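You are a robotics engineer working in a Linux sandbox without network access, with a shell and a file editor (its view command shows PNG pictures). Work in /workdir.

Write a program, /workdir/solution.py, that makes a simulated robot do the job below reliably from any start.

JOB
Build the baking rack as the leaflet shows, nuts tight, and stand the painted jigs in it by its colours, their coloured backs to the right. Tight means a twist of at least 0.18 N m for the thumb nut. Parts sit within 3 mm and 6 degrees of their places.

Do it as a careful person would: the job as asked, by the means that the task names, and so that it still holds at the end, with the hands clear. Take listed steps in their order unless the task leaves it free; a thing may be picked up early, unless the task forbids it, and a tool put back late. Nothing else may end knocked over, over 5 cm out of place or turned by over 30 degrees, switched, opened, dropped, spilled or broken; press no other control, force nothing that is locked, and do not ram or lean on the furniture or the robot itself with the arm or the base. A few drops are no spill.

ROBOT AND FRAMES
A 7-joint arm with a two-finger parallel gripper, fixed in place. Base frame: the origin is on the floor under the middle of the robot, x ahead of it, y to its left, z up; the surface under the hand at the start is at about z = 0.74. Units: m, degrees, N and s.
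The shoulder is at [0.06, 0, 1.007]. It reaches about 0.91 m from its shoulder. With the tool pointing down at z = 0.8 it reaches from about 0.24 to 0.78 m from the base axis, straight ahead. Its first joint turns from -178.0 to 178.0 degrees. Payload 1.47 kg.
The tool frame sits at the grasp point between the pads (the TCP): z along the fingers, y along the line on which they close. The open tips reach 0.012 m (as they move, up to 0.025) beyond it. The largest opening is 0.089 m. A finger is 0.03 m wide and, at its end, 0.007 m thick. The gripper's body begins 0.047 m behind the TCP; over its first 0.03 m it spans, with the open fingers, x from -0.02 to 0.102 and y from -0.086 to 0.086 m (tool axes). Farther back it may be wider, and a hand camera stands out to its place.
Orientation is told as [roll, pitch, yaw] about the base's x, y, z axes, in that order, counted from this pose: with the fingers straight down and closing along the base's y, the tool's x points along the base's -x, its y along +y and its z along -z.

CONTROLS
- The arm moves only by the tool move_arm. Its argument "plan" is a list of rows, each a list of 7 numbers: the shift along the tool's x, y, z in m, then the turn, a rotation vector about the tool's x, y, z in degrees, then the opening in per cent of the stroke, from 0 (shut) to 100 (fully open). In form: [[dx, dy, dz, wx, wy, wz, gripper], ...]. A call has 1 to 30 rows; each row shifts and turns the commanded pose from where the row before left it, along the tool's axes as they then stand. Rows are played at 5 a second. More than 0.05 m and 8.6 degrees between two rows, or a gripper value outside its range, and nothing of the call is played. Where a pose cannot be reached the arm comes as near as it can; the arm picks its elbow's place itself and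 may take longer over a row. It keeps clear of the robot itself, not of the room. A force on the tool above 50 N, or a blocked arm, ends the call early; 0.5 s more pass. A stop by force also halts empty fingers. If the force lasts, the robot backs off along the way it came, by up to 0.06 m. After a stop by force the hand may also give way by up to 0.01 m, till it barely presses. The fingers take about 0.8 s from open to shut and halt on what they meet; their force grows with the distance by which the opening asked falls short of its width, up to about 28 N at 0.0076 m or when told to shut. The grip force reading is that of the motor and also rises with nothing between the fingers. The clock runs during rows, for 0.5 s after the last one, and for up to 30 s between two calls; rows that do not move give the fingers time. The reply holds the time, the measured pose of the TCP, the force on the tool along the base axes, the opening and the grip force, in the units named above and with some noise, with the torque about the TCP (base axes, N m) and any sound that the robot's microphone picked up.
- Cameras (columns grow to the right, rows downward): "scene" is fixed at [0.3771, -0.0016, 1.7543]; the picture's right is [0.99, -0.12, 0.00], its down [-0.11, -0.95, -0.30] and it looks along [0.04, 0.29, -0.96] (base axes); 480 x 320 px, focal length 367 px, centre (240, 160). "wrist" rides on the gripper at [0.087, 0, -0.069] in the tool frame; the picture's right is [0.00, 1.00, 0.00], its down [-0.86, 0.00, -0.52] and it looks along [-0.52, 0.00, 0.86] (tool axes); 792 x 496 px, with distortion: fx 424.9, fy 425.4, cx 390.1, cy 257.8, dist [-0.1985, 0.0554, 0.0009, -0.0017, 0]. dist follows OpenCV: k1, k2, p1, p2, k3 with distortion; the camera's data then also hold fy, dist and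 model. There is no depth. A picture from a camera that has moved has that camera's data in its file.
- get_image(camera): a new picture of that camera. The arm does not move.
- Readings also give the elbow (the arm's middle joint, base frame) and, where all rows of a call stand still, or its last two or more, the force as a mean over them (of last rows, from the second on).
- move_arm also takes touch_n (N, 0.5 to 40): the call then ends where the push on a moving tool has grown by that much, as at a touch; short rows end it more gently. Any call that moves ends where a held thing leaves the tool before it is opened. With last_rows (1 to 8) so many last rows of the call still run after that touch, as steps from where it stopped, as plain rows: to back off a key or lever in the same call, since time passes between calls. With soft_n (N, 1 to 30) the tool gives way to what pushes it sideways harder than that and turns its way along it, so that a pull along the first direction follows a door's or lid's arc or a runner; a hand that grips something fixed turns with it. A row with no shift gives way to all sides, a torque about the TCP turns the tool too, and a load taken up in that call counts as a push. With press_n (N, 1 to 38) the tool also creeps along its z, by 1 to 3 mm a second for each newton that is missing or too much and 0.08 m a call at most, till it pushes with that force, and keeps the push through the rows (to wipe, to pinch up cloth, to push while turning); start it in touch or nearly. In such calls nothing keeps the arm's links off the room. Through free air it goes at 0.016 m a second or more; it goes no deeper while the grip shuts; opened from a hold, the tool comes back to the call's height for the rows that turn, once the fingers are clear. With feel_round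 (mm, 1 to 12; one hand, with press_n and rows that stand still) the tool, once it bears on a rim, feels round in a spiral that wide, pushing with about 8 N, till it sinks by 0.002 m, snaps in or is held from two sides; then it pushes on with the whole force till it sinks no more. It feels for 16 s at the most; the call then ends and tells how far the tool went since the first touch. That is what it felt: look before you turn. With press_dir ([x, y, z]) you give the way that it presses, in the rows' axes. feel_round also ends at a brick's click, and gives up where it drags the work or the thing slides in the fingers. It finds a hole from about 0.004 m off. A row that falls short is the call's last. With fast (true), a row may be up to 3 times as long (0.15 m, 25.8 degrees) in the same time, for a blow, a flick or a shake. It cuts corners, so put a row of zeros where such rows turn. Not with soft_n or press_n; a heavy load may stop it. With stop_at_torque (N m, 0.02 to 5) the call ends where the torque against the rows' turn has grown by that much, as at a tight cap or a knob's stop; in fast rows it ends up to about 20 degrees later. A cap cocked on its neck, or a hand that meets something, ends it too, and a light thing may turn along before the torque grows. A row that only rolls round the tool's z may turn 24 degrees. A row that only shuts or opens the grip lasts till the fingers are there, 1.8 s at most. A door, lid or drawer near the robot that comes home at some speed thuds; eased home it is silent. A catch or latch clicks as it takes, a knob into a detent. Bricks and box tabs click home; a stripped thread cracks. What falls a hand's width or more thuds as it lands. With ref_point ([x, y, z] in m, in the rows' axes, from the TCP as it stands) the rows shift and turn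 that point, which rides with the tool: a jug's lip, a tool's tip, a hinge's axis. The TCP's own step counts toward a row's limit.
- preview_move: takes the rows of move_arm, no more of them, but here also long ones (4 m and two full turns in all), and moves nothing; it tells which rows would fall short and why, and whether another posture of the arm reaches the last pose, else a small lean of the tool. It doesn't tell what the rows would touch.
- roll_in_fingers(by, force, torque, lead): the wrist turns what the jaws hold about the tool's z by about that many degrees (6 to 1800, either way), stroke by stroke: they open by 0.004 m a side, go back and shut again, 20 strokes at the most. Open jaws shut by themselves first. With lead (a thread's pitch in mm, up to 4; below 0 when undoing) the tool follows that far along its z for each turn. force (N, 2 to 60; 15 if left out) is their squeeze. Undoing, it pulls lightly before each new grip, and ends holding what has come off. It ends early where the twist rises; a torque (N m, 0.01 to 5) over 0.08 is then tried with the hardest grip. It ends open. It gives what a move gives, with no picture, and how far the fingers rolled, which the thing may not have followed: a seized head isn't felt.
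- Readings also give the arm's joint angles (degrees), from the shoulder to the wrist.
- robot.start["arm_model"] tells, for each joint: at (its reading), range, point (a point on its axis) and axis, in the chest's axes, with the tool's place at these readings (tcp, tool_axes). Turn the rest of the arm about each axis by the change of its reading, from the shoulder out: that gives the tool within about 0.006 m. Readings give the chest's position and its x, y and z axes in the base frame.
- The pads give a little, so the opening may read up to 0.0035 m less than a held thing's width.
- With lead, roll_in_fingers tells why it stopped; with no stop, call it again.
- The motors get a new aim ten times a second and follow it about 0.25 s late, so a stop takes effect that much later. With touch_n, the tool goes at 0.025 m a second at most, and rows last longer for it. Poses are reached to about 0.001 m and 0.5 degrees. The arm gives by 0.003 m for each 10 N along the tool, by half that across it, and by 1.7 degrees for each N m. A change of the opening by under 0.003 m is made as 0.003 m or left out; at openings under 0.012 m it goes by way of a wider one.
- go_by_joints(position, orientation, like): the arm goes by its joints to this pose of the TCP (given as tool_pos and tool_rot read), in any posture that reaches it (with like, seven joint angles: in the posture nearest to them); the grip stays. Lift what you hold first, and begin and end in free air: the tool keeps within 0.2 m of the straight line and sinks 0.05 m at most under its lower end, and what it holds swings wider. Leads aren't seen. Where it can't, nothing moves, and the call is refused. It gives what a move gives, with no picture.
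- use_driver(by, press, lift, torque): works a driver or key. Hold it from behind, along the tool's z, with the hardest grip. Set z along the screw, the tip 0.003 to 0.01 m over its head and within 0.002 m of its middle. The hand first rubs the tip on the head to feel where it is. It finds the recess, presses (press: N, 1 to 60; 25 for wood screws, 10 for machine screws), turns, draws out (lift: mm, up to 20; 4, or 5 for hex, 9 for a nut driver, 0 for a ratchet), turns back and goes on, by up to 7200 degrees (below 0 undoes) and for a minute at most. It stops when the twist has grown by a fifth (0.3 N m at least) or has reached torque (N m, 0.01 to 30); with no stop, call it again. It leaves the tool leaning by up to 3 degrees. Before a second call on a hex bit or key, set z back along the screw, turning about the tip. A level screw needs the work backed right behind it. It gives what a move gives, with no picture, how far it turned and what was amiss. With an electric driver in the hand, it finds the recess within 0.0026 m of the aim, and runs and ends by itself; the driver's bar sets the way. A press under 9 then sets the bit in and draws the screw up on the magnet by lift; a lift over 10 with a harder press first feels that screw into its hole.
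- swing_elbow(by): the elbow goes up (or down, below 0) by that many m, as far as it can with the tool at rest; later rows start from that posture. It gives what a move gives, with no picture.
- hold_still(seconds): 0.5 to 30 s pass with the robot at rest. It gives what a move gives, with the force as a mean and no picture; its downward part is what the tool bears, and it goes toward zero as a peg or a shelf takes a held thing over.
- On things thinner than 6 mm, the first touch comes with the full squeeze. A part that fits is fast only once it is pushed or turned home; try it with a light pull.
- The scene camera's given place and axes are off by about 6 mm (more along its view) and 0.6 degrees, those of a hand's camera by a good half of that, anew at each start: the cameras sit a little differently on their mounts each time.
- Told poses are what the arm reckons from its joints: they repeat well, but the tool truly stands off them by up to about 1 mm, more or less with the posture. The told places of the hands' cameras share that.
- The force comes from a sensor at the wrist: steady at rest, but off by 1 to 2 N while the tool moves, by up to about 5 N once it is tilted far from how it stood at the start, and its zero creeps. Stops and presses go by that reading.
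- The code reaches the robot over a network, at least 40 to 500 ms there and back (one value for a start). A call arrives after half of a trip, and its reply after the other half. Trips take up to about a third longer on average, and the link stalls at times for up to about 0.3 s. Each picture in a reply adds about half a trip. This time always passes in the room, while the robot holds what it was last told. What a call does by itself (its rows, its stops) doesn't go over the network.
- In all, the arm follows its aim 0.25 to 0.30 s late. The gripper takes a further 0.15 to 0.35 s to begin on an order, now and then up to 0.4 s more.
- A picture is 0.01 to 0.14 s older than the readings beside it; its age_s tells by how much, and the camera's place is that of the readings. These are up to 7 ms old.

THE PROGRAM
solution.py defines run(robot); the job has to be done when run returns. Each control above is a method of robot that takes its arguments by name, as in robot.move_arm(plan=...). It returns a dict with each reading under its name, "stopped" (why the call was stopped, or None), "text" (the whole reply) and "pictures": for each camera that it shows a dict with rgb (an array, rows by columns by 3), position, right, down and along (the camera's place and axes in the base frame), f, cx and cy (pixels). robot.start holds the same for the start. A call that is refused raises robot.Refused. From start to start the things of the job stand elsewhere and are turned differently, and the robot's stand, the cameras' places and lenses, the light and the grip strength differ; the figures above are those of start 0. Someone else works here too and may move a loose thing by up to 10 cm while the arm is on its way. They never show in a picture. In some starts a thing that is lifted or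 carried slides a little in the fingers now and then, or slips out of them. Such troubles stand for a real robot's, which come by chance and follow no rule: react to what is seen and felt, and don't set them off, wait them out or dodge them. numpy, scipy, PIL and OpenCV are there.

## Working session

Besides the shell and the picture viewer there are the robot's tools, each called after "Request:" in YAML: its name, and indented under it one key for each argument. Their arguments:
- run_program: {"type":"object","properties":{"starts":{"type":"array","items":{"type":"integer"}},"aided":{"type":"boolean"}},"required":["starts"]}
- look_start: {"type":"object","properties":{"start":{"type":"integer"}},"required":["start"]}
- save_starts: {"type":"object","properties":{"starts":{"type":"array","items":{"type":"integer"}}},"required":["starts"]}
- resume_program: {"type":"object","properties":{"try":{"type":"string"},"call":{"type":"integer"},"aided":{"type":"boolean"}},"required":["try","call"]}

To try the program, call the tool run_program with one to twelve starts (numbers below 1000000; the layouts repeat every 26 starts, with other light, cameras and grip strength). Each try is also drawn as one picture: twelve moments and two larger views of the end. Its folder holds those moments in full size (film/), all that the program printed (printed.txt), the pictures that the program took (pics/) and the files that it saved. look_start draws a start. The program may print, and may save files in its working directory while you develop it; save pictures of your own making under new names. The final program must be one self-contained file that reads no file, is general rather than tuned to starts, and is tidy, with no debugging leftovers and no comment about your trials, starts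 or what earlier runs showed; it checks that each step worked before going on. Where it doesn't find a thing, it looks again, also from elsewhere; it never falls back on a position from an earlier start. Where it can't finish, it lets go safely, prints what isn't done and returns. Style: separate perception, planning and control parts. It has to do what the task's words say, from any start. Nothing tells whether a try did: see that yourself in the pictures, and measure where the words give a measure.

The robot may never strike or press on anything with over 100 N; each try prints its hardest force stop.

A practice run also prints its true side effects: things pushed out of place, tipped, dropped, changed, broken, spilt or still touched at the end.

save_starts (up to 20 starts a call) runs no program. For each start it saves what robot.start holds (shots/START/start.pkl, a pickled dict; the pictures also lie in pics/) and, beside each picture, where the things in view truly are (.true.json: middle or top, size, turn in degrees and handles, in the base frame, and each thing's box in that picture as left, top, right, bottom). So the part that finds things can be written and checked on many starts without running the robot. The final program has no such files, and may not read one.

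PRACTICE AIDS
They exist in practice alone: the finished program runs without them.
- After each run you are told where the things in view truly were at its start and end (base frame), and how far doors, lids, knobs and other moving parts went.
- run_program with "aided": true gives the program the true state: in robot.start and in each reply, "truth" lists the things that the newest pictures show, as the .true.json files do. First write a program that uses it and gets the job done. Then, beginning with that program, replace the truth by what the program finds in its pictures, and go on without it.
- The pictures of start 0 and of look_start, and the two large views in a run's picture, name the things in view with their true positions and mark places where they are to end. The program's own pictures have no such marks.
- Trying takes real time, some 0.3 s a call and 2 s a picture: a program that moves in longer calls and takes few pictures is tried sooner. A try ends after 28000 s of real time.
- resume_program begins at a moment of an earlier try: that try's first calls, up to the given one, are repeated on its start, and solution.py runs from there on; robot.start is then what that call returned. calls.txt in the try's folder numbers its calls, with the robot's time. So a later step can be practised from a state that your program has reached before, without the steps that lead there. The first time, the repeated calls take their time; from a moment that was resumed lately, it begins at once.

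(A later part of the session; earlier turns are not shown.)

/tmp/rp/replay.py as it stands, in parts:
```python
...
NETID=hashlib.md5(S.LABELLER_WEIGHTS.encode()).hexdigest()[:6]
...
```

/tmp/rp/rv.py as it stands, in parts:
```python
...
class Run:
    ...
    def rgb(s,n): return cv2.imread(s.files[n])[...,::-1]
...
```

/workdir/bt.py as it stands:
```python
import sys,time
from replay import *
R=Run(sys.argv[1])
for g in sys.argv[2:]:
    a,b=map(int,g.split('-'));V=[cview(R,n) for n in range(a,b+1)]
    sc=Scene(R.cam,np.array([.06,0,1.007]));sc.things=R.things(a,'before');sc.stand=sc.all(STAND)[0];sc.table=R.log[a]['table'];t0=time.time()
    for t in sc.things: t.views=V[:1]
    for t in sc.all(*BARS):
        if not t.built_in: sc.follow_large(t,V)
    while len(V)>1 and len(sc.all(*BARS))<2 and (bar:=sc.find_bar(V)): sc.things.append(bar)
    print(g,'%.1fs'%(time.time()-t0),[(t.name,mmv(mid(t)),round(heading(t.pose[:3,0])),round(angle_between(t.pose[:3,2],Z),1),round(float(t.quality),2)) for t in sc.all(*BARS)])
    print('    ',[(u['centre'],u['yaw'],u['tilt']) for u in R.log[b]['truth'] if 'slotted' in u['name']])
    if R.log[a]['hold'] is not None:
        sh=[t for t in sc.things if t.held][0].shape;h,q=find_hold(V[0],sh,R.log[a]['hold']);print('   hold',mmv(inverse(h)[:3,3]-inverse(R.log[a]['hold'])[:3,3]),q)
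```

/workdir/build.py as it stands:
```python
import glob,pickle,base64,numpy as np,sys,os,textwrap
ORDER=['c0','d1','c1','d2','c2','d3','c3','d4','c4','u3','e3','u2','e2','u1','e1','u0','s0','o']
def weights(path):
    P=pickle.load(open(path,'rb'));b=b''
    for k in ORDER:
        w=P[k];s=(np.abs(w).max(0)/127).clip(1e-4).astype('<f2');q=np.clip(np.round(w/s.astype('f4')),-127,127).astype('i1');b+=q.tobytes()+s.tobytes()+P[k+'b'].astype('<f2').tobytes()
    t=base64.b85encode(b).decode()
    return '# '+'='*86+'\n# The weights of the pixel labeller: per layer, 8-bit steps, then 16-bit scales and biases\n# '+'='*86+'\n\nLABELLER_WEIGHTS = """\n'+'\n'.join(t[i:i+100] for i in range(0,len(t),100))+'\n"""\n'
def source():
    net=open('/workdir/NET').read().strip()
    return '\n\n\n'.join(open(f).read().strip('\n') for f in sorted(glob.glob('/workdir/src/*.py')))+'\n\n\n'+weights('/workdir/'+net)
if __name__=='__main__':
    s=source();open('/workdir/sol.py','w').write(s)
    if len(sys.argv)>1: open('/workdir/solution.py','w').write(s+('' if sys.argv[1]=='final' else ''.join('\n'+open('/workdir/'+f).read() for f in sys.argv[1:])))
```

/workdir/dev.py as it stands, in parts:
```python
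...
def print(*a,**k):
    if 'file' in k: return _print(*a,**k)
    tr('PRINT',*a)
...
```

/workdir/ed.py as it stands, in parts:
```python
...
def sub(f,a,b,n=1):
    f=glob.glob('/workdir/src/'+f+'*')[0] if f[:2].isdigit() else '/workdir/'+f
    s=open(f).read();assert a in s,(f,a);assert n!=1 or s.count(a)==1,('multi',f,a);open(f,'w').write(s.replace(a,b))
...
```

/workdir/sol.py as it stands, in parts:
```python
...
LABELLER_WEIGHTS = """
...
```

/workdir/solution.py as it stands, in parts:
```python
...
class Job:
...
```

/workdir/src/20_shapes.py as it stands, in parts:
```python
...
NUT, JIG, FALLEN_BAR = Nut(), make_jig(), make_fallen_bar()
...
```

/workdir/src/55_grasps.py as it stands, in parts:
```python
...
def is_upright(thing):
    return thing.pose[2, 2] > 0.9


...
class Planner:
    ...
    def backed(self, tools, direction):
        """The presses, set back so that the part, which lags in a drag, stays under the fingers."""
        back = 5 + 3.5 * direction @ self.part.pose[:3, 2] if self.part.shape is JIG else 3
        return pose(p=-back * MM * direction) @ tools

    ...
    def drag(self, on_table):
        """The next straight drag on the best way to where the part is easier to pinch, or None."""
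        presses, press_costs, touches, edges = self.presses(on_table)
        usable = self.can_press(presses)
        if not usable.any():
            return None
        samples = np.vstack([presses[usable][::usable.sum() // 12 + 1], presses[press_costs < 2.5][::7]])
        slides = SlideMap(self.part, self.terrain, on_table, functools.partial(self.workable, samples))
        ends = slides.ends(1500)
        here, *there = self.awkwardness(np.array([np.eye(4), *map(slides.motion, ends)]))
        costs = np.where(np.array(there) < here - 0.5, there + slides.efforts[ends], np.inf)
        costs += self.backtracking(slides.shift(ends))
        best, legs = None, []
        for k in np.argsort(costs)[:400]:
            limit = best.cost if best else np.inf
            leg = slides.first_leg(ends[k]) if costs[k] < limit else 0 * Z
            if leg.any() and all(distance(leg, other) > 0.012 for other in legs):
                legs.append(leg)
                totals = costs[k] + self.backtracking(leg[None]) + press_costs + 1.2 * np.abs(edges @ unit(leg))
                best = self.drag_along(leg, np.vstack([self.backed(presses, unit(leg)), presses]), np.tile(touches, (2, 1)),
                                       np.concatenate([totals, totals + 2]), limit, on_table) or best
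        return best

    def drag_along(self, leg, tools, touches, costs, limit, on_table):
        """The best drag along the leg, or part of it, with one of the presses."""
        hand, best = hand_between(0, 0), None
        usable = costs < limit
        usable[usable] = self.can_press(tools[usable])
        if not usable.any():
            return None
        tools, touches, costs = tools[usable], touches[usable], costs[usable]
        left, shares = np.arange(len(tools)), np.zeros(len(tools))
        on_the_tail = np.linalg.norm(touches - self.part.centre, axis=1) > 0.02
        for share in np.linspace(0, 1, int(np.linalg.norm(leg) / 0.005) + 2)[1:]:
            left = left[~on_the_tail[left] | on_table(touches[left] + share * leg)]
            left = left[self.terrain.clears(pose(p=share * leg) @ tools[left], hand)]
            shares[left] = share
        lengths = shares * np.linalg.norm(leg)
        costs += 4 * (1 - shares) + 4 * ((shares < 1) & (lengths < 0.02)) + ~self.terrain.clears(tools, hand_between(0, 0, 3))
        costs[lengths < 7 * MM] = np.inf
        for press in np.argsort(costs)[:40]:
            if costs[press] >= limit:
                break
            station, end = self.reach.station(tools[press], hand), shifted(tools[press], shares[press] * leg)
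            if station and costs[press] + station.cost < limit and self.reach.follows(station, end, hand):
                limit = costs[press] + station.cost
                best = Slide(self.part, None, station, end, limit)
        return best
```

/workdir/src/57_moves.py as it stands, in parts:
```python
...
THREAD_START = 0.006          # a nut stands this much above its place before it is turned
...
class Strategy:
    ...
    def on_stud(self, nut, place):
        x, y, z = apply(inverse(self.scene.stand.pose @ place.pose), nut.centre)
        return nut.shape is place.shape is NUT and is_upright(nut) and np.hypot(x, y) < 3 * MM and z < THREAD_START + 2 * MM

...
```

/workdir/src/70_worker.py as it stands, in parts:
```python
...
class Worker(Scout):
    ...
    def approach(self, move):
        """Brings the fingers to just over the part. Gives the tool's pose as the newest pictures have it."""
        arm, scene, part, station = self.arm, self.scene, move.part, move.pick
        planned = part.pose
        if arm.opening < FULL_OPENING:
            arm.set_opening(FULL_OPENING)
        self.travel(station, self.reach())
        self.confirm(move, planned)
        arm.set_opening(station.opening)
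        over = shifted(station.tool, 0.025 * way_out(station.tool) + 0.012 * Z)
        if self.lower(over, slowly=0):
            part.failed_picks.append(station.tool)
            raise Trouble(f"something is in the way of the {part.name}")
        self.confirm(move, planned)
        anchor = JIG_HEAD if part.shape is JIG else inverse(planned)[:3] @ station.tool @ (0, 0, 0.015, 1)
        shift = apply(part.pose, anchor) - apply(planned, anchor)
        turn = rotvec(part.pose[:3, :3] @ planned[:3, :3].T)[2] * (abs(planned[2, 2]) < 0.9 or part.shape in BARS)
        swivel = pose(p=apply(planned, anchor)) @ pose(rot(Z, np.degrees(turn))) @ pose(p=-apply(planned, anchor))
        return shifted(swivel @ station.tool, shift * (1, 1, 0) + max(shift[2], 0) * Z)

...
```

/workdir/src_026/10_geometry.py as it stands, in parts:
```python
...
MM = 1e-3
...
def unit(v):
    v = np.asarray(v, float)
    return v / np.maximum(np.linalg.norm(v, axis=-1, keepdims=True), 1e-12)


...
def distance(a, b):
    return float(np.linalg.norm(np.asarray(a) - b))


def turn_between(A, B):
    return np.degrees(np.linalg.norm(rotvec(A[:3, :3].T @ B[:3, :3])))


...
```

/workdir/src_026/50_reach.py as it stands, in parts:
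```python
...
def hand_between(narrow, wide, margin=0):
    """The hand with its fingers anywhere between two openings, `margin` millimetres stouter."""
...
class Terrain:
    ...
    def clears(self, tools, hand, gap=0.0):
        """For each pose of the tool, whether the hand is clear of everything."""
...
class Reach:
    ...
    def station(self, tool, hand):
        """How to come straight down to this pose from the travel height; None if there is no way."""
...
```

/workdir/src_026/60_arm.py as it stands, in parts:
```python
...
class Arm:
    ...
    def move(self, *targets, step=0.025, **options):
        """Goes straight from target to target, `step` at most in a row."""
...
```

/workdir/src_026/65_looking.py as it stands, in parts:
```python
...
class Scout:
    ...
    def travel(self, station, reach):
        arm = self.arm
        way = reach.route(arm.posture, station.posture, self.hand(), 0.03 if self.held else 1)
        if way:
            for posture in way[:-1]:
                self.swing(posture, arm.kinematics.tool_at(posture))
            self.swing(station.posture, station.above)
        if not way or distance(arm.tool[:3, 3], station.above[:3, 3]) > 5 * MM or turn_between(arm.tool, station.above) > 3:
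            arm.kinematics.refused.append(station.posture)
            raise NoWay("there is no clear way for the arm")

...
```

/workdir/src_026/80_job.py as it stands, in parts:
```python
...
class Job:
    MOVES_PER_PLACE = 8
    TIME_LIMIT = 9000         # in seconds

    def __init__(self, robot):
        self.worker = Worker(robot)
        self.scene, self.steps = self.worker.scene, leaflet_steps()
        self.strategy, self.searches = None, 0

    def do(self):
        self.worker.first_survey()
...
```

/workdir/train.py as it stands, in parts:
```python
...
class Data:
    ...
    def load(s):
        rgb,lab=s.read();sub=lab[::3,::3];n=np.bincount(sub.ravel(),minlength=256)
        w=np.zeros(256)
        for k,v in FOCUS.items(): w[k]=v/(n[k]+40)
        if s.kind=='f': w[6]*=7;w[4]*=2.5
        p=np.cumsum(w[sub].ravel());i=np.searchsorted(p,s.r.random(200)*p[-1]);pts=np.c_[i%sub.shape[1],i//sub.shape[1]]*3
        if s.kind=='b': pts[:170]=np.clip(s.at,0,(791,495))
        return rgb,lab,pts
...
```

```bash
cd /workdir; python - <<'E'
from ed import *
sub('70','''        arm, scene, part, station = self.arm, self.scene, move.part, move.pick
        planned = part.pose''','''        arm, part, station = self.arm, move.part, move.pick
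        planned = part.pose''')
sub('55','''                best = self.drag_along(leg, np.vstack([self.backed(presses, unit(leg)), presses]), np.tile(touches, (2, 1)),
                                       np.concatenate([totals, totals + 2]), limit, on_table) or best''','''                tools = np.vstack([self.backed(presses, unit(leg)), presses])
                best = self.drag_along(leg, tools, np.tile(touches, (2, 1)), np.concatenate([totals, totals + 2]),
                                       limit, on_table) or best''')
sub('55','''        costs += 4 * (1 - shares) + 4 * ((shares < 1) & (lengths < 0.02)) + ~self.terrain.clears(tools, hand_between(0, 0, 3))
''','''        costs += 4 * (1 - shares) + 4 * ((shares < 1) & (lengths < 0.02))
        costs += ~self.terrain.clears(tools, hand_between(0, 0, 3))
''')
sub('57','''        return nut.shape is place.shape is NUT and is_upright(nut) and np.hypot(x, y) < 3 * MM and z < THREAD_START + 2 * MM''','''        return (nut.shape is place.shape is NUT and is_upright(nut) and np.hypot(x, y) < 3 * MM
                and z < THREAD_START + 2 * MM)''')
sub('65','''        if not way or distance(arm.tool[:3, 3], station.above[:3, 3]) > 5 * MM or turn_between(arm.tool, station.above) > 3:''','''        if (not way or distance(arm.tool[:3, 3], station.above[:3, 3]) > 5 * MM
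                or turn_between(arm.tool, station.above) > 3):''')
sub('80','TIME_LIMIT = 9000         # in seconds','TIME_LIMIT = 4200         # in seconds')
E
python build.py; python unused.py; cat src/50_reach.py; sleep 200; tail -2 train6.log
```

```text
['run']
[]
[]
outline {'up'}
# ======================================================================================
# Planning: where the arm can be
# ======================================================================================

FULL_OPENING = 0.0888
WRIST_SETBACK, WRIST_OFFSET = 0.247, 0.076        # of the wrist: behind the TCP, and from the tool's axis
EASY_REACH = 0.688                                # from the shoulder, for a hand that points straight down


class Kinematics:
    """The arm's joints, from the model that the robot gives. All methods take many postures."""

    FREE = [0, 1, 3, 4, 5, 6]                     # the third joint is chosen, not solved for

    def __init__(self, start):
        model = start["arm_model"]
        chest = pose(np.array(start["chest axes"]).T, start["chest position"])
        self.home, self.limits = np.array(model["at"]), np.array(model["range"])
        self.points = apply(chest, model["point"])
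        self.axes = unit(model["axis"]) @ chest[:3, :3].T
        self.tool = chest @ pose(axes_from(model["tool_axes"][2], model["tool_axes"][0]), model["tcp"])
        self.shoulder = self.points[1]
        self.known_postures = {}
        self.refused = []                         # postures that the arm did not get to
        self.span = distance(self.points[1], self.points[3]) + distance(self.points[3], self.points[5])

    def forward(self, postures):
        """The tool's poses, and a point on each joint's axis and its direction."""
        angles = np.radians(postures - self.home)[..., None, None]
        skews = np.cross(np.eye(3), self.axes[:, None])
        steps = np.tile(np.eye(4), (len(postures), 7, 1, 1))
        steps[..., :3, :3] += np.sin(angles) * skews + (1 - np.cos(angles)) * (skews @ skews)
        steps[..., :3, 3] = self.points - (steps[..., :3, :3] @ self.points[..., None])[..., 0]
        for k in range(1, 7):
            steps[:, k] = steps[:, k - 1] @ steps[:, k]
        points = (steps[..., :3, :3] @ self.points[..., None])[..., 0] + steps[..., :3, 3]
        return steps[:, 6] @ self.tool, points, (steps[..., :3, :3] @ self.axes[..., None])[..., 0]

    def solve(self, target, seeds, rounds=22):
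        """The postures near the seeds that put the tool on the target, and which of them do."""
        postures = np.array(seeds, float)
        for _ in range(rounds):
            tools, points, axes = self.forward(postures)
            turn = target[:3, :3] @ tools[:, :3, :3].transpose(0, 2, 1)
            angle = np.arccos(np.clip((np.einsum("nii->n", turn) - 1) / 2, -1, 1))
            turn = unit((turn - turn.transpose(0, 2, 1))[:, (2, 0, 1), (1, 2, 0)]) * angle[:, None]
            error = np.hstack([target[:3, 3] - tools[:, :3, 3], 0.25 * turn])
            slopes = np.dstack([np.cross(axes, tools[:, None, :3, 3] - points), 0.25 * axes])[:, self.FREE]
            if np.abs(error).max() < 0.02 * MM:
                break
            step = np.linalg.solve(slopes @ slopes.transpose(0, 2, 1) + 1e-4 * np.eye(6),
                                   slopes @ error[..., None])[..., 0]
            step *= np.minimum(1, 0.5 / (np.abs(step).max(axis=1, keepdims=True) + 1e-9))
            postures[:, self.FREE] += np.degrees(step)
            postures = (postures + 180) % 360 - 180
        valid = (np.linalg.norm(error, axis=1) < 0.5 * MM) & (self.slack(postures).min(axis=1) > 3)
        return postures, valid

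    def slack(self, postures):
        return np.minimum(postures - self.limits[:, 0], self.limits[:, 1] - postures)

    def tool_at(self, posture):
        return self.forward(posture[None])[0][0]

    def postures_near(self, target):
        """As `postures`, but for any target close to this one."""
        key = (*np.round(target[:3, :3] * 8).ravel(), *np.round(target[:3, 3] / 0.025))
        if key not in self.known_postures:
            self.known_postures[key] = self.postures(target)[:4]
        return self.known_postures[key]

    def postures(self, target, swivels=(0, 30, -30, 60, -60)):
        """Postures that reach the target, each with a cost, the easiest first."""
        if distance(apply(target, -WRIST_SETBACK * Z), self.shoulder) > self.span + WRIST_OFFSET:
            return []
        bearing = heading(target[:3, 3] - self.shoulder)
        seeds = [(bearing - swivel / 2, 15, swivel, 95, roll, bend, spin)
                 for swivel in swivels
                 for roll, bend in ((0, 70), (80, 60), (-80, 60), (0, -30)) for spin in (-90, 90)]
        postures, valid = self.solve(target, seeds)
        postures = postures[valid][np.unique(np.round(postures[valid] / 3), axis=0, return_index=True)[1]]
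        costs = ((postures[:, 2] / 60) ** 2 + (postures[:, 4] / 90) ** 2 + (postures[:, 6] / 200) ** 2
                 + (np.maximum(0, 1 - self.slack(postures) / 25) ** 2).sum(axis=1) * 3
                 + np.maximum(0, 1 - postures[:, 3] / 45) * 3 + np.maximum(0, postures[:, 3] - 148) / 12
                 + (postures[:, 1] < -60) * 2)
        return [(costs[k], postures[k]) for k in np.argsort(costs)]

    def undersides(self, postures):
        """Points on the underside of the links beyond the upper arm."""
        _, points, axes = self.forward(postures)
        elbow, wrist = points[:, 3], points[:, 5]
        balls = [elbow + share * (wrist - elbow) for share in (0, 0.2, 0.4)]
        balls += [wrist - back * axes[:, 4] for back in (0.05, 0.1, 0.16, 0.22)]
        balls += [wrist + side * axes[:, 5] for side in (-0.025, 0.025)]
        ball = np.vstack([circle(60, 0, count=10), circle(44, -44, count=8), [(0, 0, -62)]]) * MM
        return (np.stack(balls, axis=1)[:, :, None] + ball).reshape(-1, 3)


def block_points(blocks, spacing):
    """Points all over blocks that are given by their x, y and z ranges in millimetres."""
    points = []
    for ranges in np.reshape(blocks, (-1, 3, 2)):
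        steps = [np.linspace(low, high, int(abs(high - low) / spacing) + 2) for low, high in ranges]
        grid = np.stack(np.meshgrid(*steps), axis=-1).reshape(-1, 3)
        points.append(grid[(grid[..., None] == ranges).any(axis=(1, 2))] * MM)
    return np.vstack(points)


@dataclass
class Hand:
    """Points on the hand, in the tool's frame: close together on the fingers, fewer on the rest."""
    corners: np.ndarray
    fingers: np.ndarray
    rest: np.ndarray

    def holding(self, points):
        return Hand(self.corners, self.fingers, np.vstack([self.rest, thinned(points, 8 * MM)]))

    def lowest(self, tool):
        return min(apply(tool, points)[:, 2].min() for points in (self.corners, self.rest))


@functools.lru_cache(64)
def hand_between(narrow, wide, margin=0):
    """The hand with its fingers anywhere between two openings, `margin` millimetres stouter."""
    inner, outer = narrow / 2 / MM, wide / 2 / MM + margin
    tip, root = fingertip(narrow) / MM, fingertip(wide) / MM
    rest = [(-23, 23, -52, 52, -80, -36), (-38, 38, -52, 52, -150, -72),                 # body
            (-57, -30, -19, 19, -112, -73), (-43, 43, -43, 43, -292, -145),
            (76, 112, -22, 22, -94, -56), (32, 92, -19, 19, -125, -87),                  # camera
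            (-18, 18, -outer - 45, outer + 45, -90, root - 53)]                          # linkage
    pads, fingers = [], []
    for side in (1, -1):
        pads.append((-15 - margin, 15 + margin, side * inner, side * (outer + 7.6), root - 38, tip))
        fingers += [(-11 - margin, 11 + margin, side * (inner + 7), side * (outer + 13), root - 38, root - 14),
                    (-19 - margin, 19 + margin, side * (inner + 2), side * (outer + 25), root - 56, root - 35)]
    return Hand(block_points(pads + fingers, 100),
                np.vstack([block_points(pads, 3.5), block_points(fingers, 6)]), block_points(rest, 14))


ROBOT_FOOT = Shape("robot's foot").block(75, 75, 300, 330, 0).finish(8)


class Terrain:
    """The height of all things, seen from above. What is clear of it can be reached from above."""

    def __init__(self, things, table, robot):
        foot = Thing(ROBOT_FOOT, pose(p=(*robot[:2], table)))
        points = np.vstack([thing.skin for thing in [*things, foot]])
        self.origin = points[:, :2].min(axis=0) - 12 * MM
        self.size = ((points[:, :2].max(axis=0) - self.origin) / MM + 12).astype(np.int32)   # in millimetres
        heights = np.full(self.size.prod(), table, np.float32)
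        np.maximum.at(heights, self.cells(points), points[:, 2].astype(np.float32))
        self.fine, self.coarse = (
            cv2.dilate(heights.reshape(self.size[::-1]), cv2.getStructuringElement(cv2.MORPH_ELLIPSE, size))
            .ravel() for size in ((4, 4), (15, 15)))

    def cells(self, points):
        column, row = (np.clip((points[..., k] - self.origin[k]) / MM, 0, self.size[k] - 1).astype(np.int32)
                       for k in (0, 1))
        return row * self.size[0] + column

    def height_at(self, points):
        return self.fine[self.cells(points)]

    def gaps(self, poses, points, heights):
        """For each pose, the least height of the points over the terrain."""
        placed = points @ poses[:, :3, :3].transpose(0, 2, 1) + poses[:, None, :3, 3]
        return (placed[..., 2] - heights[self.cells(placed)]).min(axis=1, initial=1)

    def clears(self, tools, hand, gap=0.0):
        """For each pose of the tool, whether the hand is clear of everything."""
        left = np.arange(len(tools))
        for points, heights, least in ((hand.corners, self.fine, 0), (hand.rest, self.coarse, 3 * MM),
                                       (hand.fingers, self.fine, 0)):
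            left = left[self.gaps(tools[left], points, heights) > least + gap]
        return np.isin(np.arange(len(tools)), left)


TRAVEL_HEIGHT = 0.145         # over the table, of the lowest point of the hand and of what it holds


@dataclass
class Station:
    """A pose of the tool, and a free pose above it with the posture for that."""
    tool: np.ndarray
    above: np.ndarray
    posture: np.ndarray
    cost: float
    opening: float = 0.0


class Reach:
    """Finds postures and routes among a fixed set of things."""

    def __init__(self, kinematics, things, table):
        self.kinematics, self.table = kinematics, table
        self.terrain = Terrain(things, table, kinematics.shoulder)

    def links_clear(self, postures):
        points = self.kinematics.undersides(np.array(postures))
        return self.terrain.gaps(np.eye(4)[None], points, self.terrain.coarse)[0] > 0

    def station(self, tool, hand):
        """How to come straight down to this pose from the travel height; None if there is no way."""
        rise = max(0.0, self.table + TRAVEL_HEIGHT - hand.lowest(tool))
        for cost, posture in self.kinematics.postures_near(tool):
            way = [posture]
            for share in (0, 0.3, 0.65, 1):
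                solved, valid = self.kinematics.solve(shifted(tool, share * rise * Z), way[-1:], 7)
                if not valid[0] or np.abs(solved[0] - way[-1]).max() > 45:
                    break
                way.append(solved[0])
            else:
                if self.links_clear(way[1:]) and all(np.abs(way[-1] - refused).max() > 12
                                                     for refused in self.kinematics.refused):
                    return Station(tool, shifted(tool, rise * Z), way[-1], cost)
        return None

    def overstretch(self, tools):
        """For each pose of the tool, by how much its wrist is farther off than is easy to reach."""
        wrists = tools[:, :3, 3] - WRIST_SETBACK * tools[:, :3, 2] - self.kinematics.shoulder
        along = np.einsum("ni,ni->n", wrists, tools[:, :3, 2])
        across = np.linalg.norm(np.cross(wrists, tools[:, :3, 2]), axis=1)
        return np.maximum(0, np.hypot(along, across - WRIST_OFFSET) + WRIST_OFFSET - EASY_REACH)

    def follows(self, station, end, hand):
        """Whether the arm can go on from a station to this pose, and up again."""
        rise = max(0.0, self.table + TRAVEL_HEIGHT - hand.lowest(end))
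        way = [station.posture]
        for tool in (station.tool, blend(station.tool, end, 0.5), end, shifted(end, rise * Z)):
            solved, valid = self.kinematics.solve(tool, way[-1:], 10)
            if not valid[0] or np.abs(solved[0] - way[-1]).max() > 60:
                return False
            way.append(solved[0])
        return self.links_clear(way[1:])

    def sweep_peak(self, start, end, hand):
        """How high the tool gets if all joints turn evenly between two postures; infinite if that is unsafe."""
        postures = np.linspace(start, end, int(np.abs(end - start).max() / 3) + 3)
        tools = self.kinematics.forward(postures)[0]
        gaps = self.terrain.gaps(tools, hand.rest, self.terrain.coarse)
        lows = np.array([hand.lowest(tool) for tool in tools])
        clear = (gaps.min() > min(0.03, gaps[0] - 0.004, gaps[-1] - 0.004)
                 and lows.min() > min(self.table + TRAVEL_HEIGHT, lows[0], lows[-1]) - 0.012
                 and self.links_clear(postures[1:-1]))
        return tools[:, 2, 3].max() if clear else np.inf

    def low_road(self, start, end, hand, count, extra):
        """Postures that keep the tool on a straight line, `extra` above the travel height."""
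        first, last = self.kinematics.tool_at(start), self.kinematics.tool_at(end)
        way = []
        for share in np.linspace(0, 1, count + 2)[1:-1]:
            seed = start + share * (end - start)
            tool = pose(self.kinematics.tool_at(seed)[:3, :3], blend(first, last, share)[:3, 3])
            tool = shifted(tool, (self.table + TRAVEL_HEIGHT + extra - hand.lowest(tool)) * Z)
            solved, valid = self.kinematics.solve(tool, [seed])
            way += list(solved[valid & (np.abs(solved - seed).max() < 50)])
        return way

    def detours(self, start, end, hand):
        """Lists of postures to pass between two others, the plainest and lowest first."""
        yield []
        for count, extra in ((1, 0.005), (1, 0.02), (2, 0.01), (4, 0.01)):
            yield self.low_road(start, end, hand, count, extra)
        lifts = []
        for posture in (start, end):
            tool = self.kinematics.tool_at(posture)
            inward = unit((self.kinematics.shoulder - tool[:3, 3]) * (1, 1, 0))
            inward *= np.clip(distance(tool[:2, 3], self.kinematics.shoulder[:2]) - 0.42, -0.05, 0.1)
            for up in (0.05, 0.13):
                solved, valid = self.kinematics.solve(shifted(tool, inward + up * Z), [posture])
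                lifts.append(list(solved[valid]))
        middle = (start + end) / 2
        middle[1:6] = (-5, 0, 100, 0, 80)
        bows = [list(np.linspace(start, end, count + 2)[1:-1] - (0, back, 0, 0, 0, 0, 0))
                for count, back in ((1, 10), (1, 22), (3, 18), (4, 32))]
        yield from (bows[0], lifts[0], lifts[2], bows[1], lifts[0] + lifts[2], lifts[1] + lifts[3], *bows[2:],
                    [middle], lifts[1] + bows[3] + lifts[3], lifts[1] + [middle] + lifts[3])

    def route(self, start, end, hand, leeway):
        """The postures to pass on the way to `end`, if possible no more than `leeway` higher up than
        the ends; None if no way is clear."""
        ceiling = self.kinematics.forward(np.array([start, end]))[0][:, 2, 3].max() + leeway
        lowest, best = np.inf, None
        for detour in self.detours(start, end, hand):
            way = [start, *detour, end]
            peak = max(self.sweep_peak(a, b, hand) for a, b in zip(way, way[1:]))
            if peak < lowest:
                lowest, best = peak, way[1:]
            if peak < ceiling:
                break
        return best

    def viewpoints(self, mount, target, span, headroom, blocks):
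        """The stations from which the camera looks at the target, with the side that it is on."""
        hand, found = hand_between(FULL_OPENING, FULL_OPENING), []
        for slant, cost in ((31, 0), (14, 0.5), (48, 1)):
            for azimuth in range(0, 360, 30):
                back = rot(Z, azimuth) @ rot(Y, slant) @ Z
                tool = pose(axes_from(-back, np.cross(back, Z)), target + span * back) @ inverse(mount)
                tool = shifted(tool, back / back[2] * max(0, self.table + headroom - hand.lowest(tool)))
                if self.terrain.clears(tool[None], hand, 0.02)[0]:
                    hidden = blocks.hide(apply(tool, mount[:3, 3]), target[None] + 5 * MM * Z)[0]
                    found += [(back, Station(tool, tool, posture, cost + effort + 4 * hidden))
                              for effort, posture in self.kinematics.postures(tool, (0,))[:1]
                              if self.links_clear([posture])]
            if sum(station.cost < 2.5 for _, station in found) >= 7:
                break
        return found
129830
done 30374.0 0.4794622
```

```bash
cd /workdir; echo net6.pkl > NET; python build.py; (timeout 200 python bu2.py 1 > b1.txt 2>&1 &); timeout 100 python bt.py 25_141 30-32; cat replay.py | tail -32; sleep 45; cat b1.txt
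```

```text
30-32 9.8s [('bar', [515.4, 305.8, 752.9], 137, np.float64(0.0), 0.96), ('fallen bar', [559.5, 385.7, 754.5], 136, np.float64(0.0), 0.37)]
     [([0.516, 0.307, 0.754], -43.0, 0), ([0.559, 0.388, 0.757], -44.0, 90)]
                b=B.get(t.id)
                if b is not None and not b.held and b.built_in==t.built_in and np.allclose(b.pose,t.pose,atol=1e-5): continue
                m=min((m for m in sc.things if m.shape is t.shape and m not in done),key=lambda m:distance(m.centre,t.centre),default=None)
                if m is not None and distance(m.centre,t.centre)>.02: m=None
                if b is None:
                    if m: sc.things.remove(m)
                    continue
                if m is None: m=Thing(b.shape,b.pose,b.colour);sc.things.append(m)
                if b.shape is not STAND and not b.built_in: m.views=[];m.handled+=1
                m.pose,m.built_in=b.pose,b.built_in;done.append(m)
                if b.held: held=m;m.pose=[a for a in R.things(g[0]) if a.held][0].pose
        old={t:t.centre.copy() for t in sc.things}
        if hook: hook(R,sc,g,V)
        sc.update(V,held);prev=R.things(g[-1]);done=[];out=[]
        out+=[f'-{t.name}' for t in old if t not in sc.things];stats['removed']+=len(out)
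        out+=[f'+{t.name}{mmv(apply(inverse(sc.stand.pose),t.centre))}q{t.quality:.2f}' for t in sc.things if t not in old and g is not G[0]]
        T=[u for u in R.log[g[-1]]['truth'] or [] if any(k in u['name'] for k in('jig','spacer','thumb','slotted','baking stand')) and max(u['size'])<.3]
        for u in T:
            t=min((t for t in sc.things if tname(t)==u['name']),key=lambda t:distance(mid(t),u['centre']),default=None)
            if held and tname(held)==u['name'] and distance(mid(held),u['centre'])<.02 or t and t.built_in: continue
            e=None if t is None else mid(t)-u['centre'];key=(u['name'],tuple(np.round(np.array(u['centre'])*200)));stats['n']+=1
            if e is None or np.linalg.norm(e)>.015: m='LOST';stats['lost']+=1
            else:
                a=angle_between(t.pose[:3,2],Z);da=abs(a-u['tilt']) if t.shape in(JIG,NUT) else 0 if t.shape is FALLEN_BAR else abs(min(a,180-a)-min(u['tilt'],180-u['tilt']))
                m=f"{mmv(e)}/{da:.0f}q{t.quality:.2f}" if np.linalg.norm(e)>(.003 if t.shape is JIG else .0022) or da>8 else '';stats['bad']+=bool(m);stats['e'].append(np.linalg.norm(e))
            if m!=seen.get(key,'') and not(m and m!='LOST' and seen.get(key,'') not in('','LOST')): out.append(f"{u['name'].replace('bait fish ','').replace('thumb ','')}@{np.round(apply(inverse(sc.stand.pose),u['centre'])*1e3).astype(int).tolist()}t{u['tilt']:.0f}:{m or 'ok'}")
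            seen[key]=m
        if out and verbose: print(g[0],g[-1] if len(g)>1 else '',f'miss{sc.missing()}',' '.join(out).replace(', ',','))
    stats['e']=round(float(np.mean(stats['e']))*1e3,2);print(r,stats,'cpu %.0f'%time.process_time(),flush=True);return R,sc
if __name__=='__main__':
    for r in sys.argv[1:]:
        if r[0]!='-': replay(r,'-q' not in sys.argv)
26_217 18 6 [('green jig', [-0.1, 1.3, 1.5], 80, array([-0.98,  0.1 ]), 0.41)]
   grasps 0 drag35,0/10.3 None
26_217 242 8 [('green jig', [-0.0, 2.0, 1.7], 81, array([-0.98,  0.1 ]), 0.41)]
   grasps 104 H13>72/4.2 F73>12/4.8
26_217 254 7 [('green jig', [0.0, 1.9, 1.6], 80, array([-0.98,  0.1 ]), 0.49)]
   grasps 104 H12>72/4.2 F72>12/4.8
26_224 25 2 [('blue jig', [0.5, 0.9, 2.3], 80, array([-0.98,  0.1 ]), 0.52)]
26_224 145 5 [('blue jig', [0.5, -0.0, 2.2], 80, array([-0.98,  0.1 ]), 0.43)]
   grasps 94 H3>87/5.0 F3>87/4.5
26_224 157 6 [('blue jig', [0.8, 0.2, 2.2], 80, array([-0.98,  0.1 ]), 0.44)]
   grasps 104 H3>87/5.0 F3>87/4.5
```

```bash
cd /workdir; head -24 replay.py; ls runs | tail -30 | tr '\n' ' '; df -h /workdir /tmp | tail -2
```

```text
"""replay.py RUN.. : redo all scene updates of a run with the present code; errors against the truth"""
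import sys,re,os,pickle,hashlib,time,numpy as np
os.environ['OMP_NUM_THREADS']='1'
from rv import *
from sol import *
def mid(t): return apply(t.pose,(0,0,{BAR:.014,STAND:.039,FALLEN_BAR:.009}.get(t.shape,0)))
def tname(t): return {BAR:'slotted bar',FALLEN_BAR:'slotted bar',STAND:'baking stand',NUT:'thumb nut'}.get(t.shape,t.name.replace('jig','bait fish jig'))
def mmv(v): return (np.asarray(v)*1e3).round(1).tolist()
NETID=hashlib.md5(S.LABELLER_WEIGHTS.encode()).hexdigest()[:6]
def cview(R,n):
    v=R.view(n,False);f=f'/tmp/lab/{NETID}_{os.path.basename(R.d)}_{n}.npz';os.makedirs('/tmp/lab',exist_ok=True)
    if os.path.exists(f): v.labels=np.load(f)['l']
    else: v.labels=R.cam.labeller(R.rgb(n));np.savez_compressed(f,l=v.labels)
    return v
def groups(R):
    G=[]
    for l in open(R.d+'/trace.txt'):
        m=re.search(r'see \[(\d+)(?:, (\d+))?\]',l)
        if m and int(m[2] or m[1])<len(R.log): G.append(list(range(int(m[1]),int(m[2] or m[1])+1)))
    return G
def replay(r,verbose=True,upto=9999,hook=None):
    R=Run(r);G=groups(R);R.cam.correction=np.eye(4);sc=Scene(R.cam,np.array([.06,0,1.007]));V=[cview(R,n) for n in G[0]]
    st=[t for t in R.things(G[0][0]) if t.shape is STAND][0]
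    calibrate(R.cam,V[:2],[],(30,20,12,6,3));assert sc.find_stand(V[:2],st.centre,.27) or sc.find_stand(V[:4],st.centre,.27)
025_start141 025_start142 025_start145 025_start149 025_start153 025_start155 025_start21 025_start24 026_start208 026_start209 026_start211 026_start212 026_start213 026_start217 026_start218 026_start221 026_start222 026_start224 026_start520021 026_start780024 027_start143 027_start35 027_start37 027_start39 027_start42 027_start46 027_start50 027_start61 027_start65 027_start66 /dev/vda        252G   17G   65G  21% /
/dev/vda        252G   17G   65G  21% /
```

```bash
cd /workdir; echo netA.pkl > NET; python build.py; (timeout 330 python replay.py 26_208 26_520021 -q > rA.txt 2>&1 &) ; sleep 4; echo net6.pkl > NET; python build.py; timeout 330 python replay.py 26_208 26_520021 -q > r6.txt 2>&1; sleep 2; cat rA.txt r6.txt
```

```text
(no output)
```

```bash
cd /workdir; ls runs/026_start520021 runs/026_start520021/film; ls runs/026_start520021/pics | head -8
```

```text
runs/026_start520021:
calls.txt
film
film.png
joints.txt
log.pkl
moves.txt
pics
printed.txt
solution.py
trace.txt

runs/026_start520021/film:
00_0s.png
01_52s.png
02_124s.png
03_204s.png
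04_292s.png
05_455s.png
06_798s.png
07_1234s.png
08_1443s.png
09_1776s.png
10_2095s.png
11_2458s.png
000_scene.json
000_scene.png
000_wrist.json
000_wrist.png
002_wrist.json
002_wrist.png
005_wrist.json
005_wrist.png
```

```bash
cd /workdir; python - <<'E'
import glob,numpy as np,collections,os
fs=collections.defaultdict(dict)
for f in glob.glob('/tmp/lab/*_026_start208_*.npz'):
    b=os.path.basename(f);fs[b[:6]][b[7:]]=f
print({k:len(v) for k,v in fs.items()})
import hashlib,sol
new=hashlib.md5(sol.LABELLER_WEIGHTS.encode()).hexdigest()[:6]
old=max((k for k in fs if k!=new),key=lambda k:len(fs[k]))
C=np.zeros((22,22))
for n in sorted(set(fs[new])&set(fs[old]))[::2]:
    a,b=(np.load(fs[k][n])['l'][0] for k in(old,new));C+=np.bincount((a.astype(int)*22+b).ravel(),minlength=484).reshape(22,22)
for k in range(22):
    if C[k].sum(): o=C[k].copy();o[k]=0;print(k,int(C[k].sum()/1e3),'kept %.2f'%(C[k,k]/C[k].sum()),'ratio %.2f'%(C[:,k].sum()/C[k].sum()),'->',o.argmax())
E
grep -n "FLOOR, " -B1 -A8 src/20_shapes.py | head -20
python - <<'E'
from PIL import Image
import glob
fs=sorted(glob.glob('/workdir/runs/026_start520021/pics/*wrist.png'))[1:7]
W=Image.new('RGB',(792*2,496*3))
for k,f in enumerate(fs): W.paste(Image.open(f),(792*(k%2),496*(k//2)))
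W.resize((1188,1116)).save('/workdir/leaf.png')
E
```

```text
{'6f512f': 199, 'a598c2': 209}
0 4447 kept 0.92 ratio 0.99 -> 4
1 14048 kept 0.99 ratio 1.00 -> 2
2 2172 kept 0.96 ratio 0.98 -> 1
3 4441 kept 0.97 ratio 0.98 -> 4
4 3963 kept 0.93 ratio 1.00 -> 0
5 2012 kept 0.97 ratio 1.03 -> 6
6 716 kept 0.94 ratio 1.16 -> 8
7 1130 kept 0.94 ratio 1.02 -> 1
8 437 kept 0.92 ratio 0.98 -> 5
9 73 kept 0.86 ratio 1.00 -> 4
10 161 kept 0.95 ratio 1.00 -> 1
11 29 kept 0.88 ratio 0.98 -> 10
12 105 kept 0.82 ratio 0.94 -> 13
13 239 kept 0.90 ratio 0.97 -> 6
14 314 kept 0.91 ratio 1.00 -> 5
15 23 kept 0.89 ratio 1.01 -> 18
16 127 kept 0.89 ratio 1.05 -> 1
17 95 kept 0.95 ratio 1.00 -> 14
18 165 kept 0.96 ratio 1.03 -> 1
19 95 kept 0.97 ratio 1.01 -> 14
20 82 kept 0.96 ratio 0.99 -> 14
21 4398 kept 0.97 ratio 0.99 -> 0
5-# What a pixel can show, one bit each.
6:(FLOOR, TABLE, WOOD, PAPER, PLATE, HOLDER_TOP, BAR_TOP, FLANK, HOLE, STUD, BRASS, BRASS_END, KNURL,
7- NUT_TOP, BELLY, EYE, WIRE, BLUE, BRONZE, PINK, GREEN, FINGER) = (1 << bit for bit in range(22))
8-COLOURS = {"blue": BLUE, "bronze": BRONZE, "pink": PINK, "green": GREEN}
9-PAINT = BLUE | BRONZE | PINK | GREEN
10-BRIGHT_METAL = HOLDER_TOP | BAR_TOP
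11-GREY_METAL = PLATE | FLOOR                        # from close by, the two look alike
12-
13-PLATE_HEIGHT = 8
14-STUD_X = 106
```

View /workdir/leaf.png

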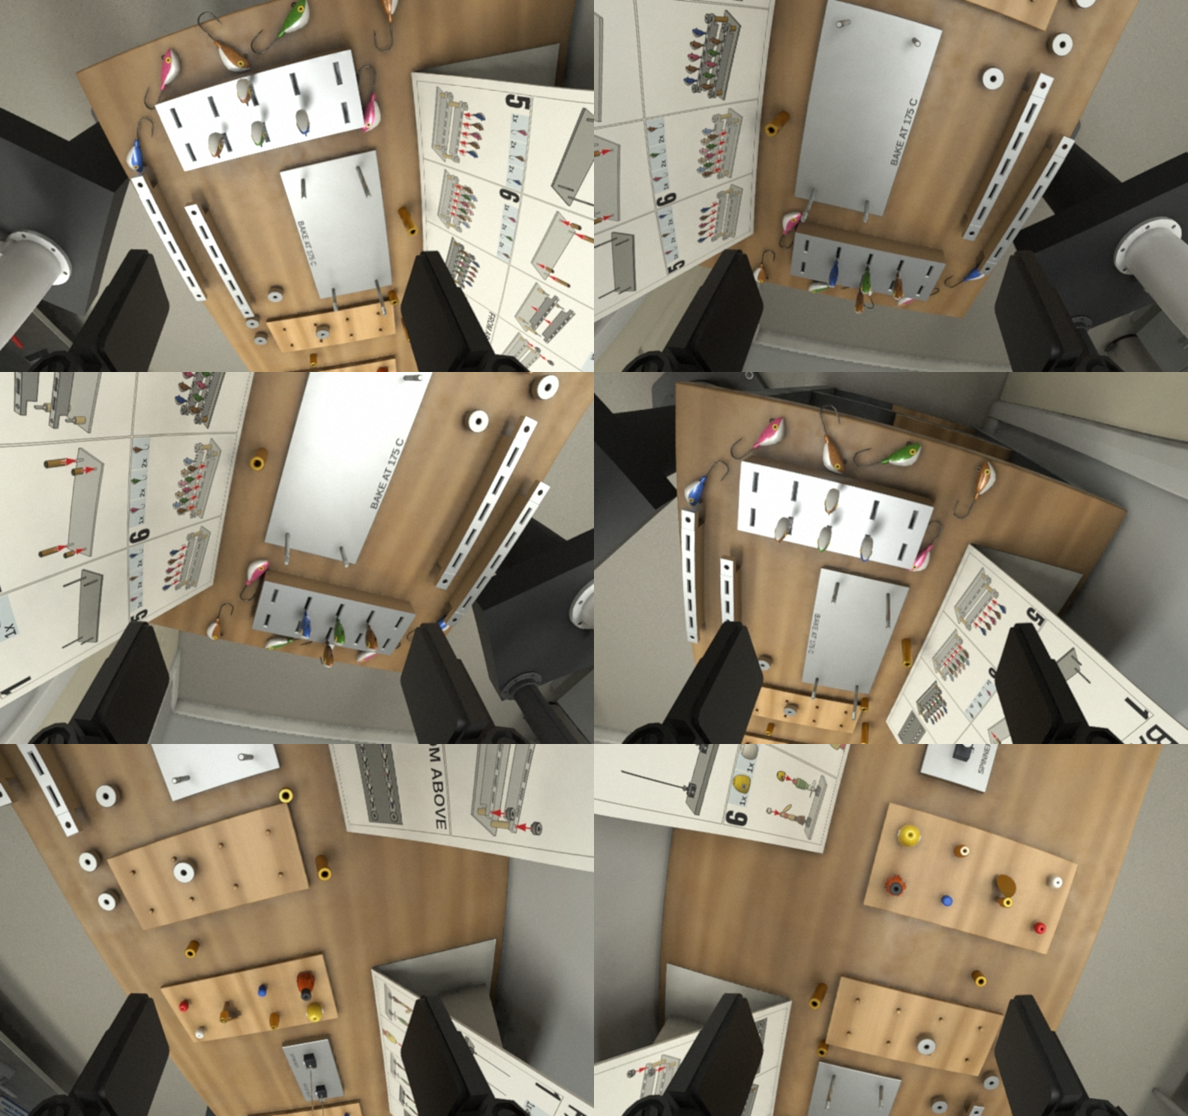

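```bash
cd /workdir; cat > cmpn.py <<'E'
from replay import *
import glob
R=Run('26_208');new=NETID;old=[k for k in('6f512f','a598c2') if k!=new][0];D=[]
for n in range(195):
    try: a,b=(np.load(f'/tmp/lab/{k}_026_start208_{n}.npz')['l'][0] for k in(old,new))
    except Exception: continue
    m=(b==6)&(a!=6);D.append((m.sum(),n,np.bincount(a[m],minlength=22).argmax()))
D.sort(reverse=True);print(D[:12]);T=[]
for _,n,_ in D[:6]:
    a,b=(np.load(f'/tmp/lab/{k}_026_start208_{n}.npz')['l'][0] for k in(old,new));im=R.rgb(n).copy();im[(b==6)&(a!=6)]=(255,0,0);im[(a==6)&(b!=6)]=(0,0,255);T.append(cv2.resize(im,(594,372)))
cv2.imwrite('leaf.png',np.vstack([np.hstack(T[k:k+2]) for k in(0,2,4)])[...,::-1])
E
python cmpn.py
```

```text
[(np.int64(8620), 23, np.int64(3)), (np.int64(8352), 182, np.int64(0)), (np.int64(8214), 184, np.int64(0)), (np.int64(7810), 191, np.int64(0)), (np.int64(7737), 131, np.int64(0)), (np.int64(7561), 84, np.int64(3)), (np.int64(7379), 168, np.int64(0)), (np.int64(6990), 126, np.int64(4)), (np.int64(6538), 174, np.int64(0)), (np.int64(6496), 178, np.int64(0)), (np.int64(6016), 27, np.int64(4)), (np.int64(5977), 54, np.int64(4))]
```

View /workdir/leaf.png

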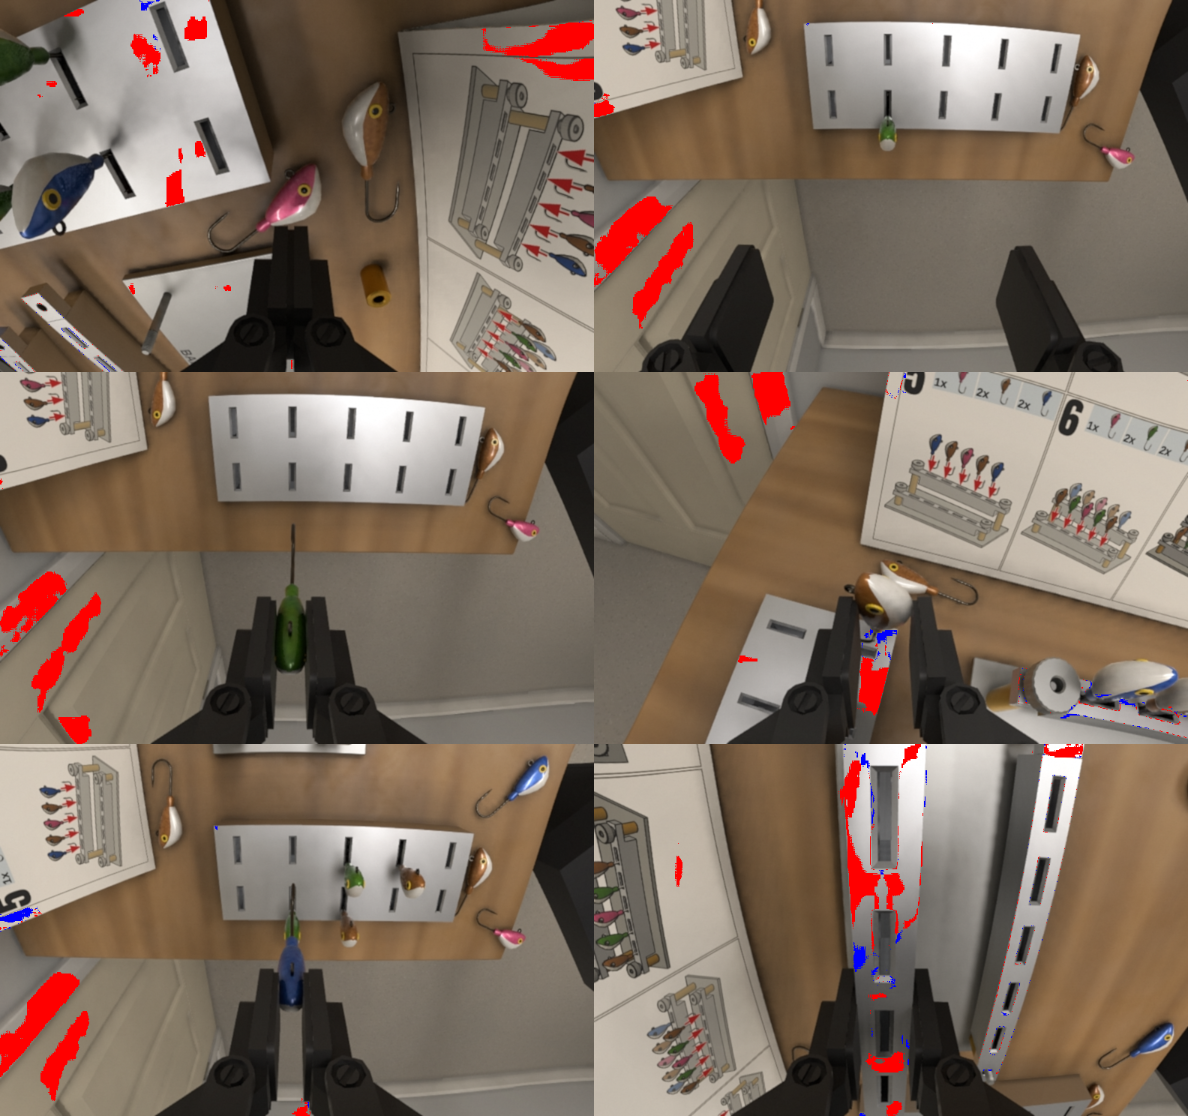

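```bash
cd /workdir; cat NET; python build.py final; cp -r src src_028; python -c "
import solution; print(solution.Job.TIME_LIMIT)"; grep -c "open(" solution.py; tail -c 200 solution.py; rm -rf /tmp/lab; md5sum solution.py
```

```text
net6.pkl
4200
0
P?K|Am2pgBZw?0P*Uum-Oeo_t4Pvf#nA9^zG`<1pDFt^9KC}@B{$#>c+|O;0XBW)cc^|)3^BF
>5blj{kehK+#UoXE+YIOGa`B*#vuJ5xFJ0vgduz+#3N%OXCVk8dmv*Y1tOaw-y@SE%p4lE9I%kF<FzKWVzWiJG_*u9LbU@ig|1n(
g{1bhiMTT*a4ikCtg{O?
"""
ed0f2e0a7ffdbfadcb08b566606282af  solution.py
```

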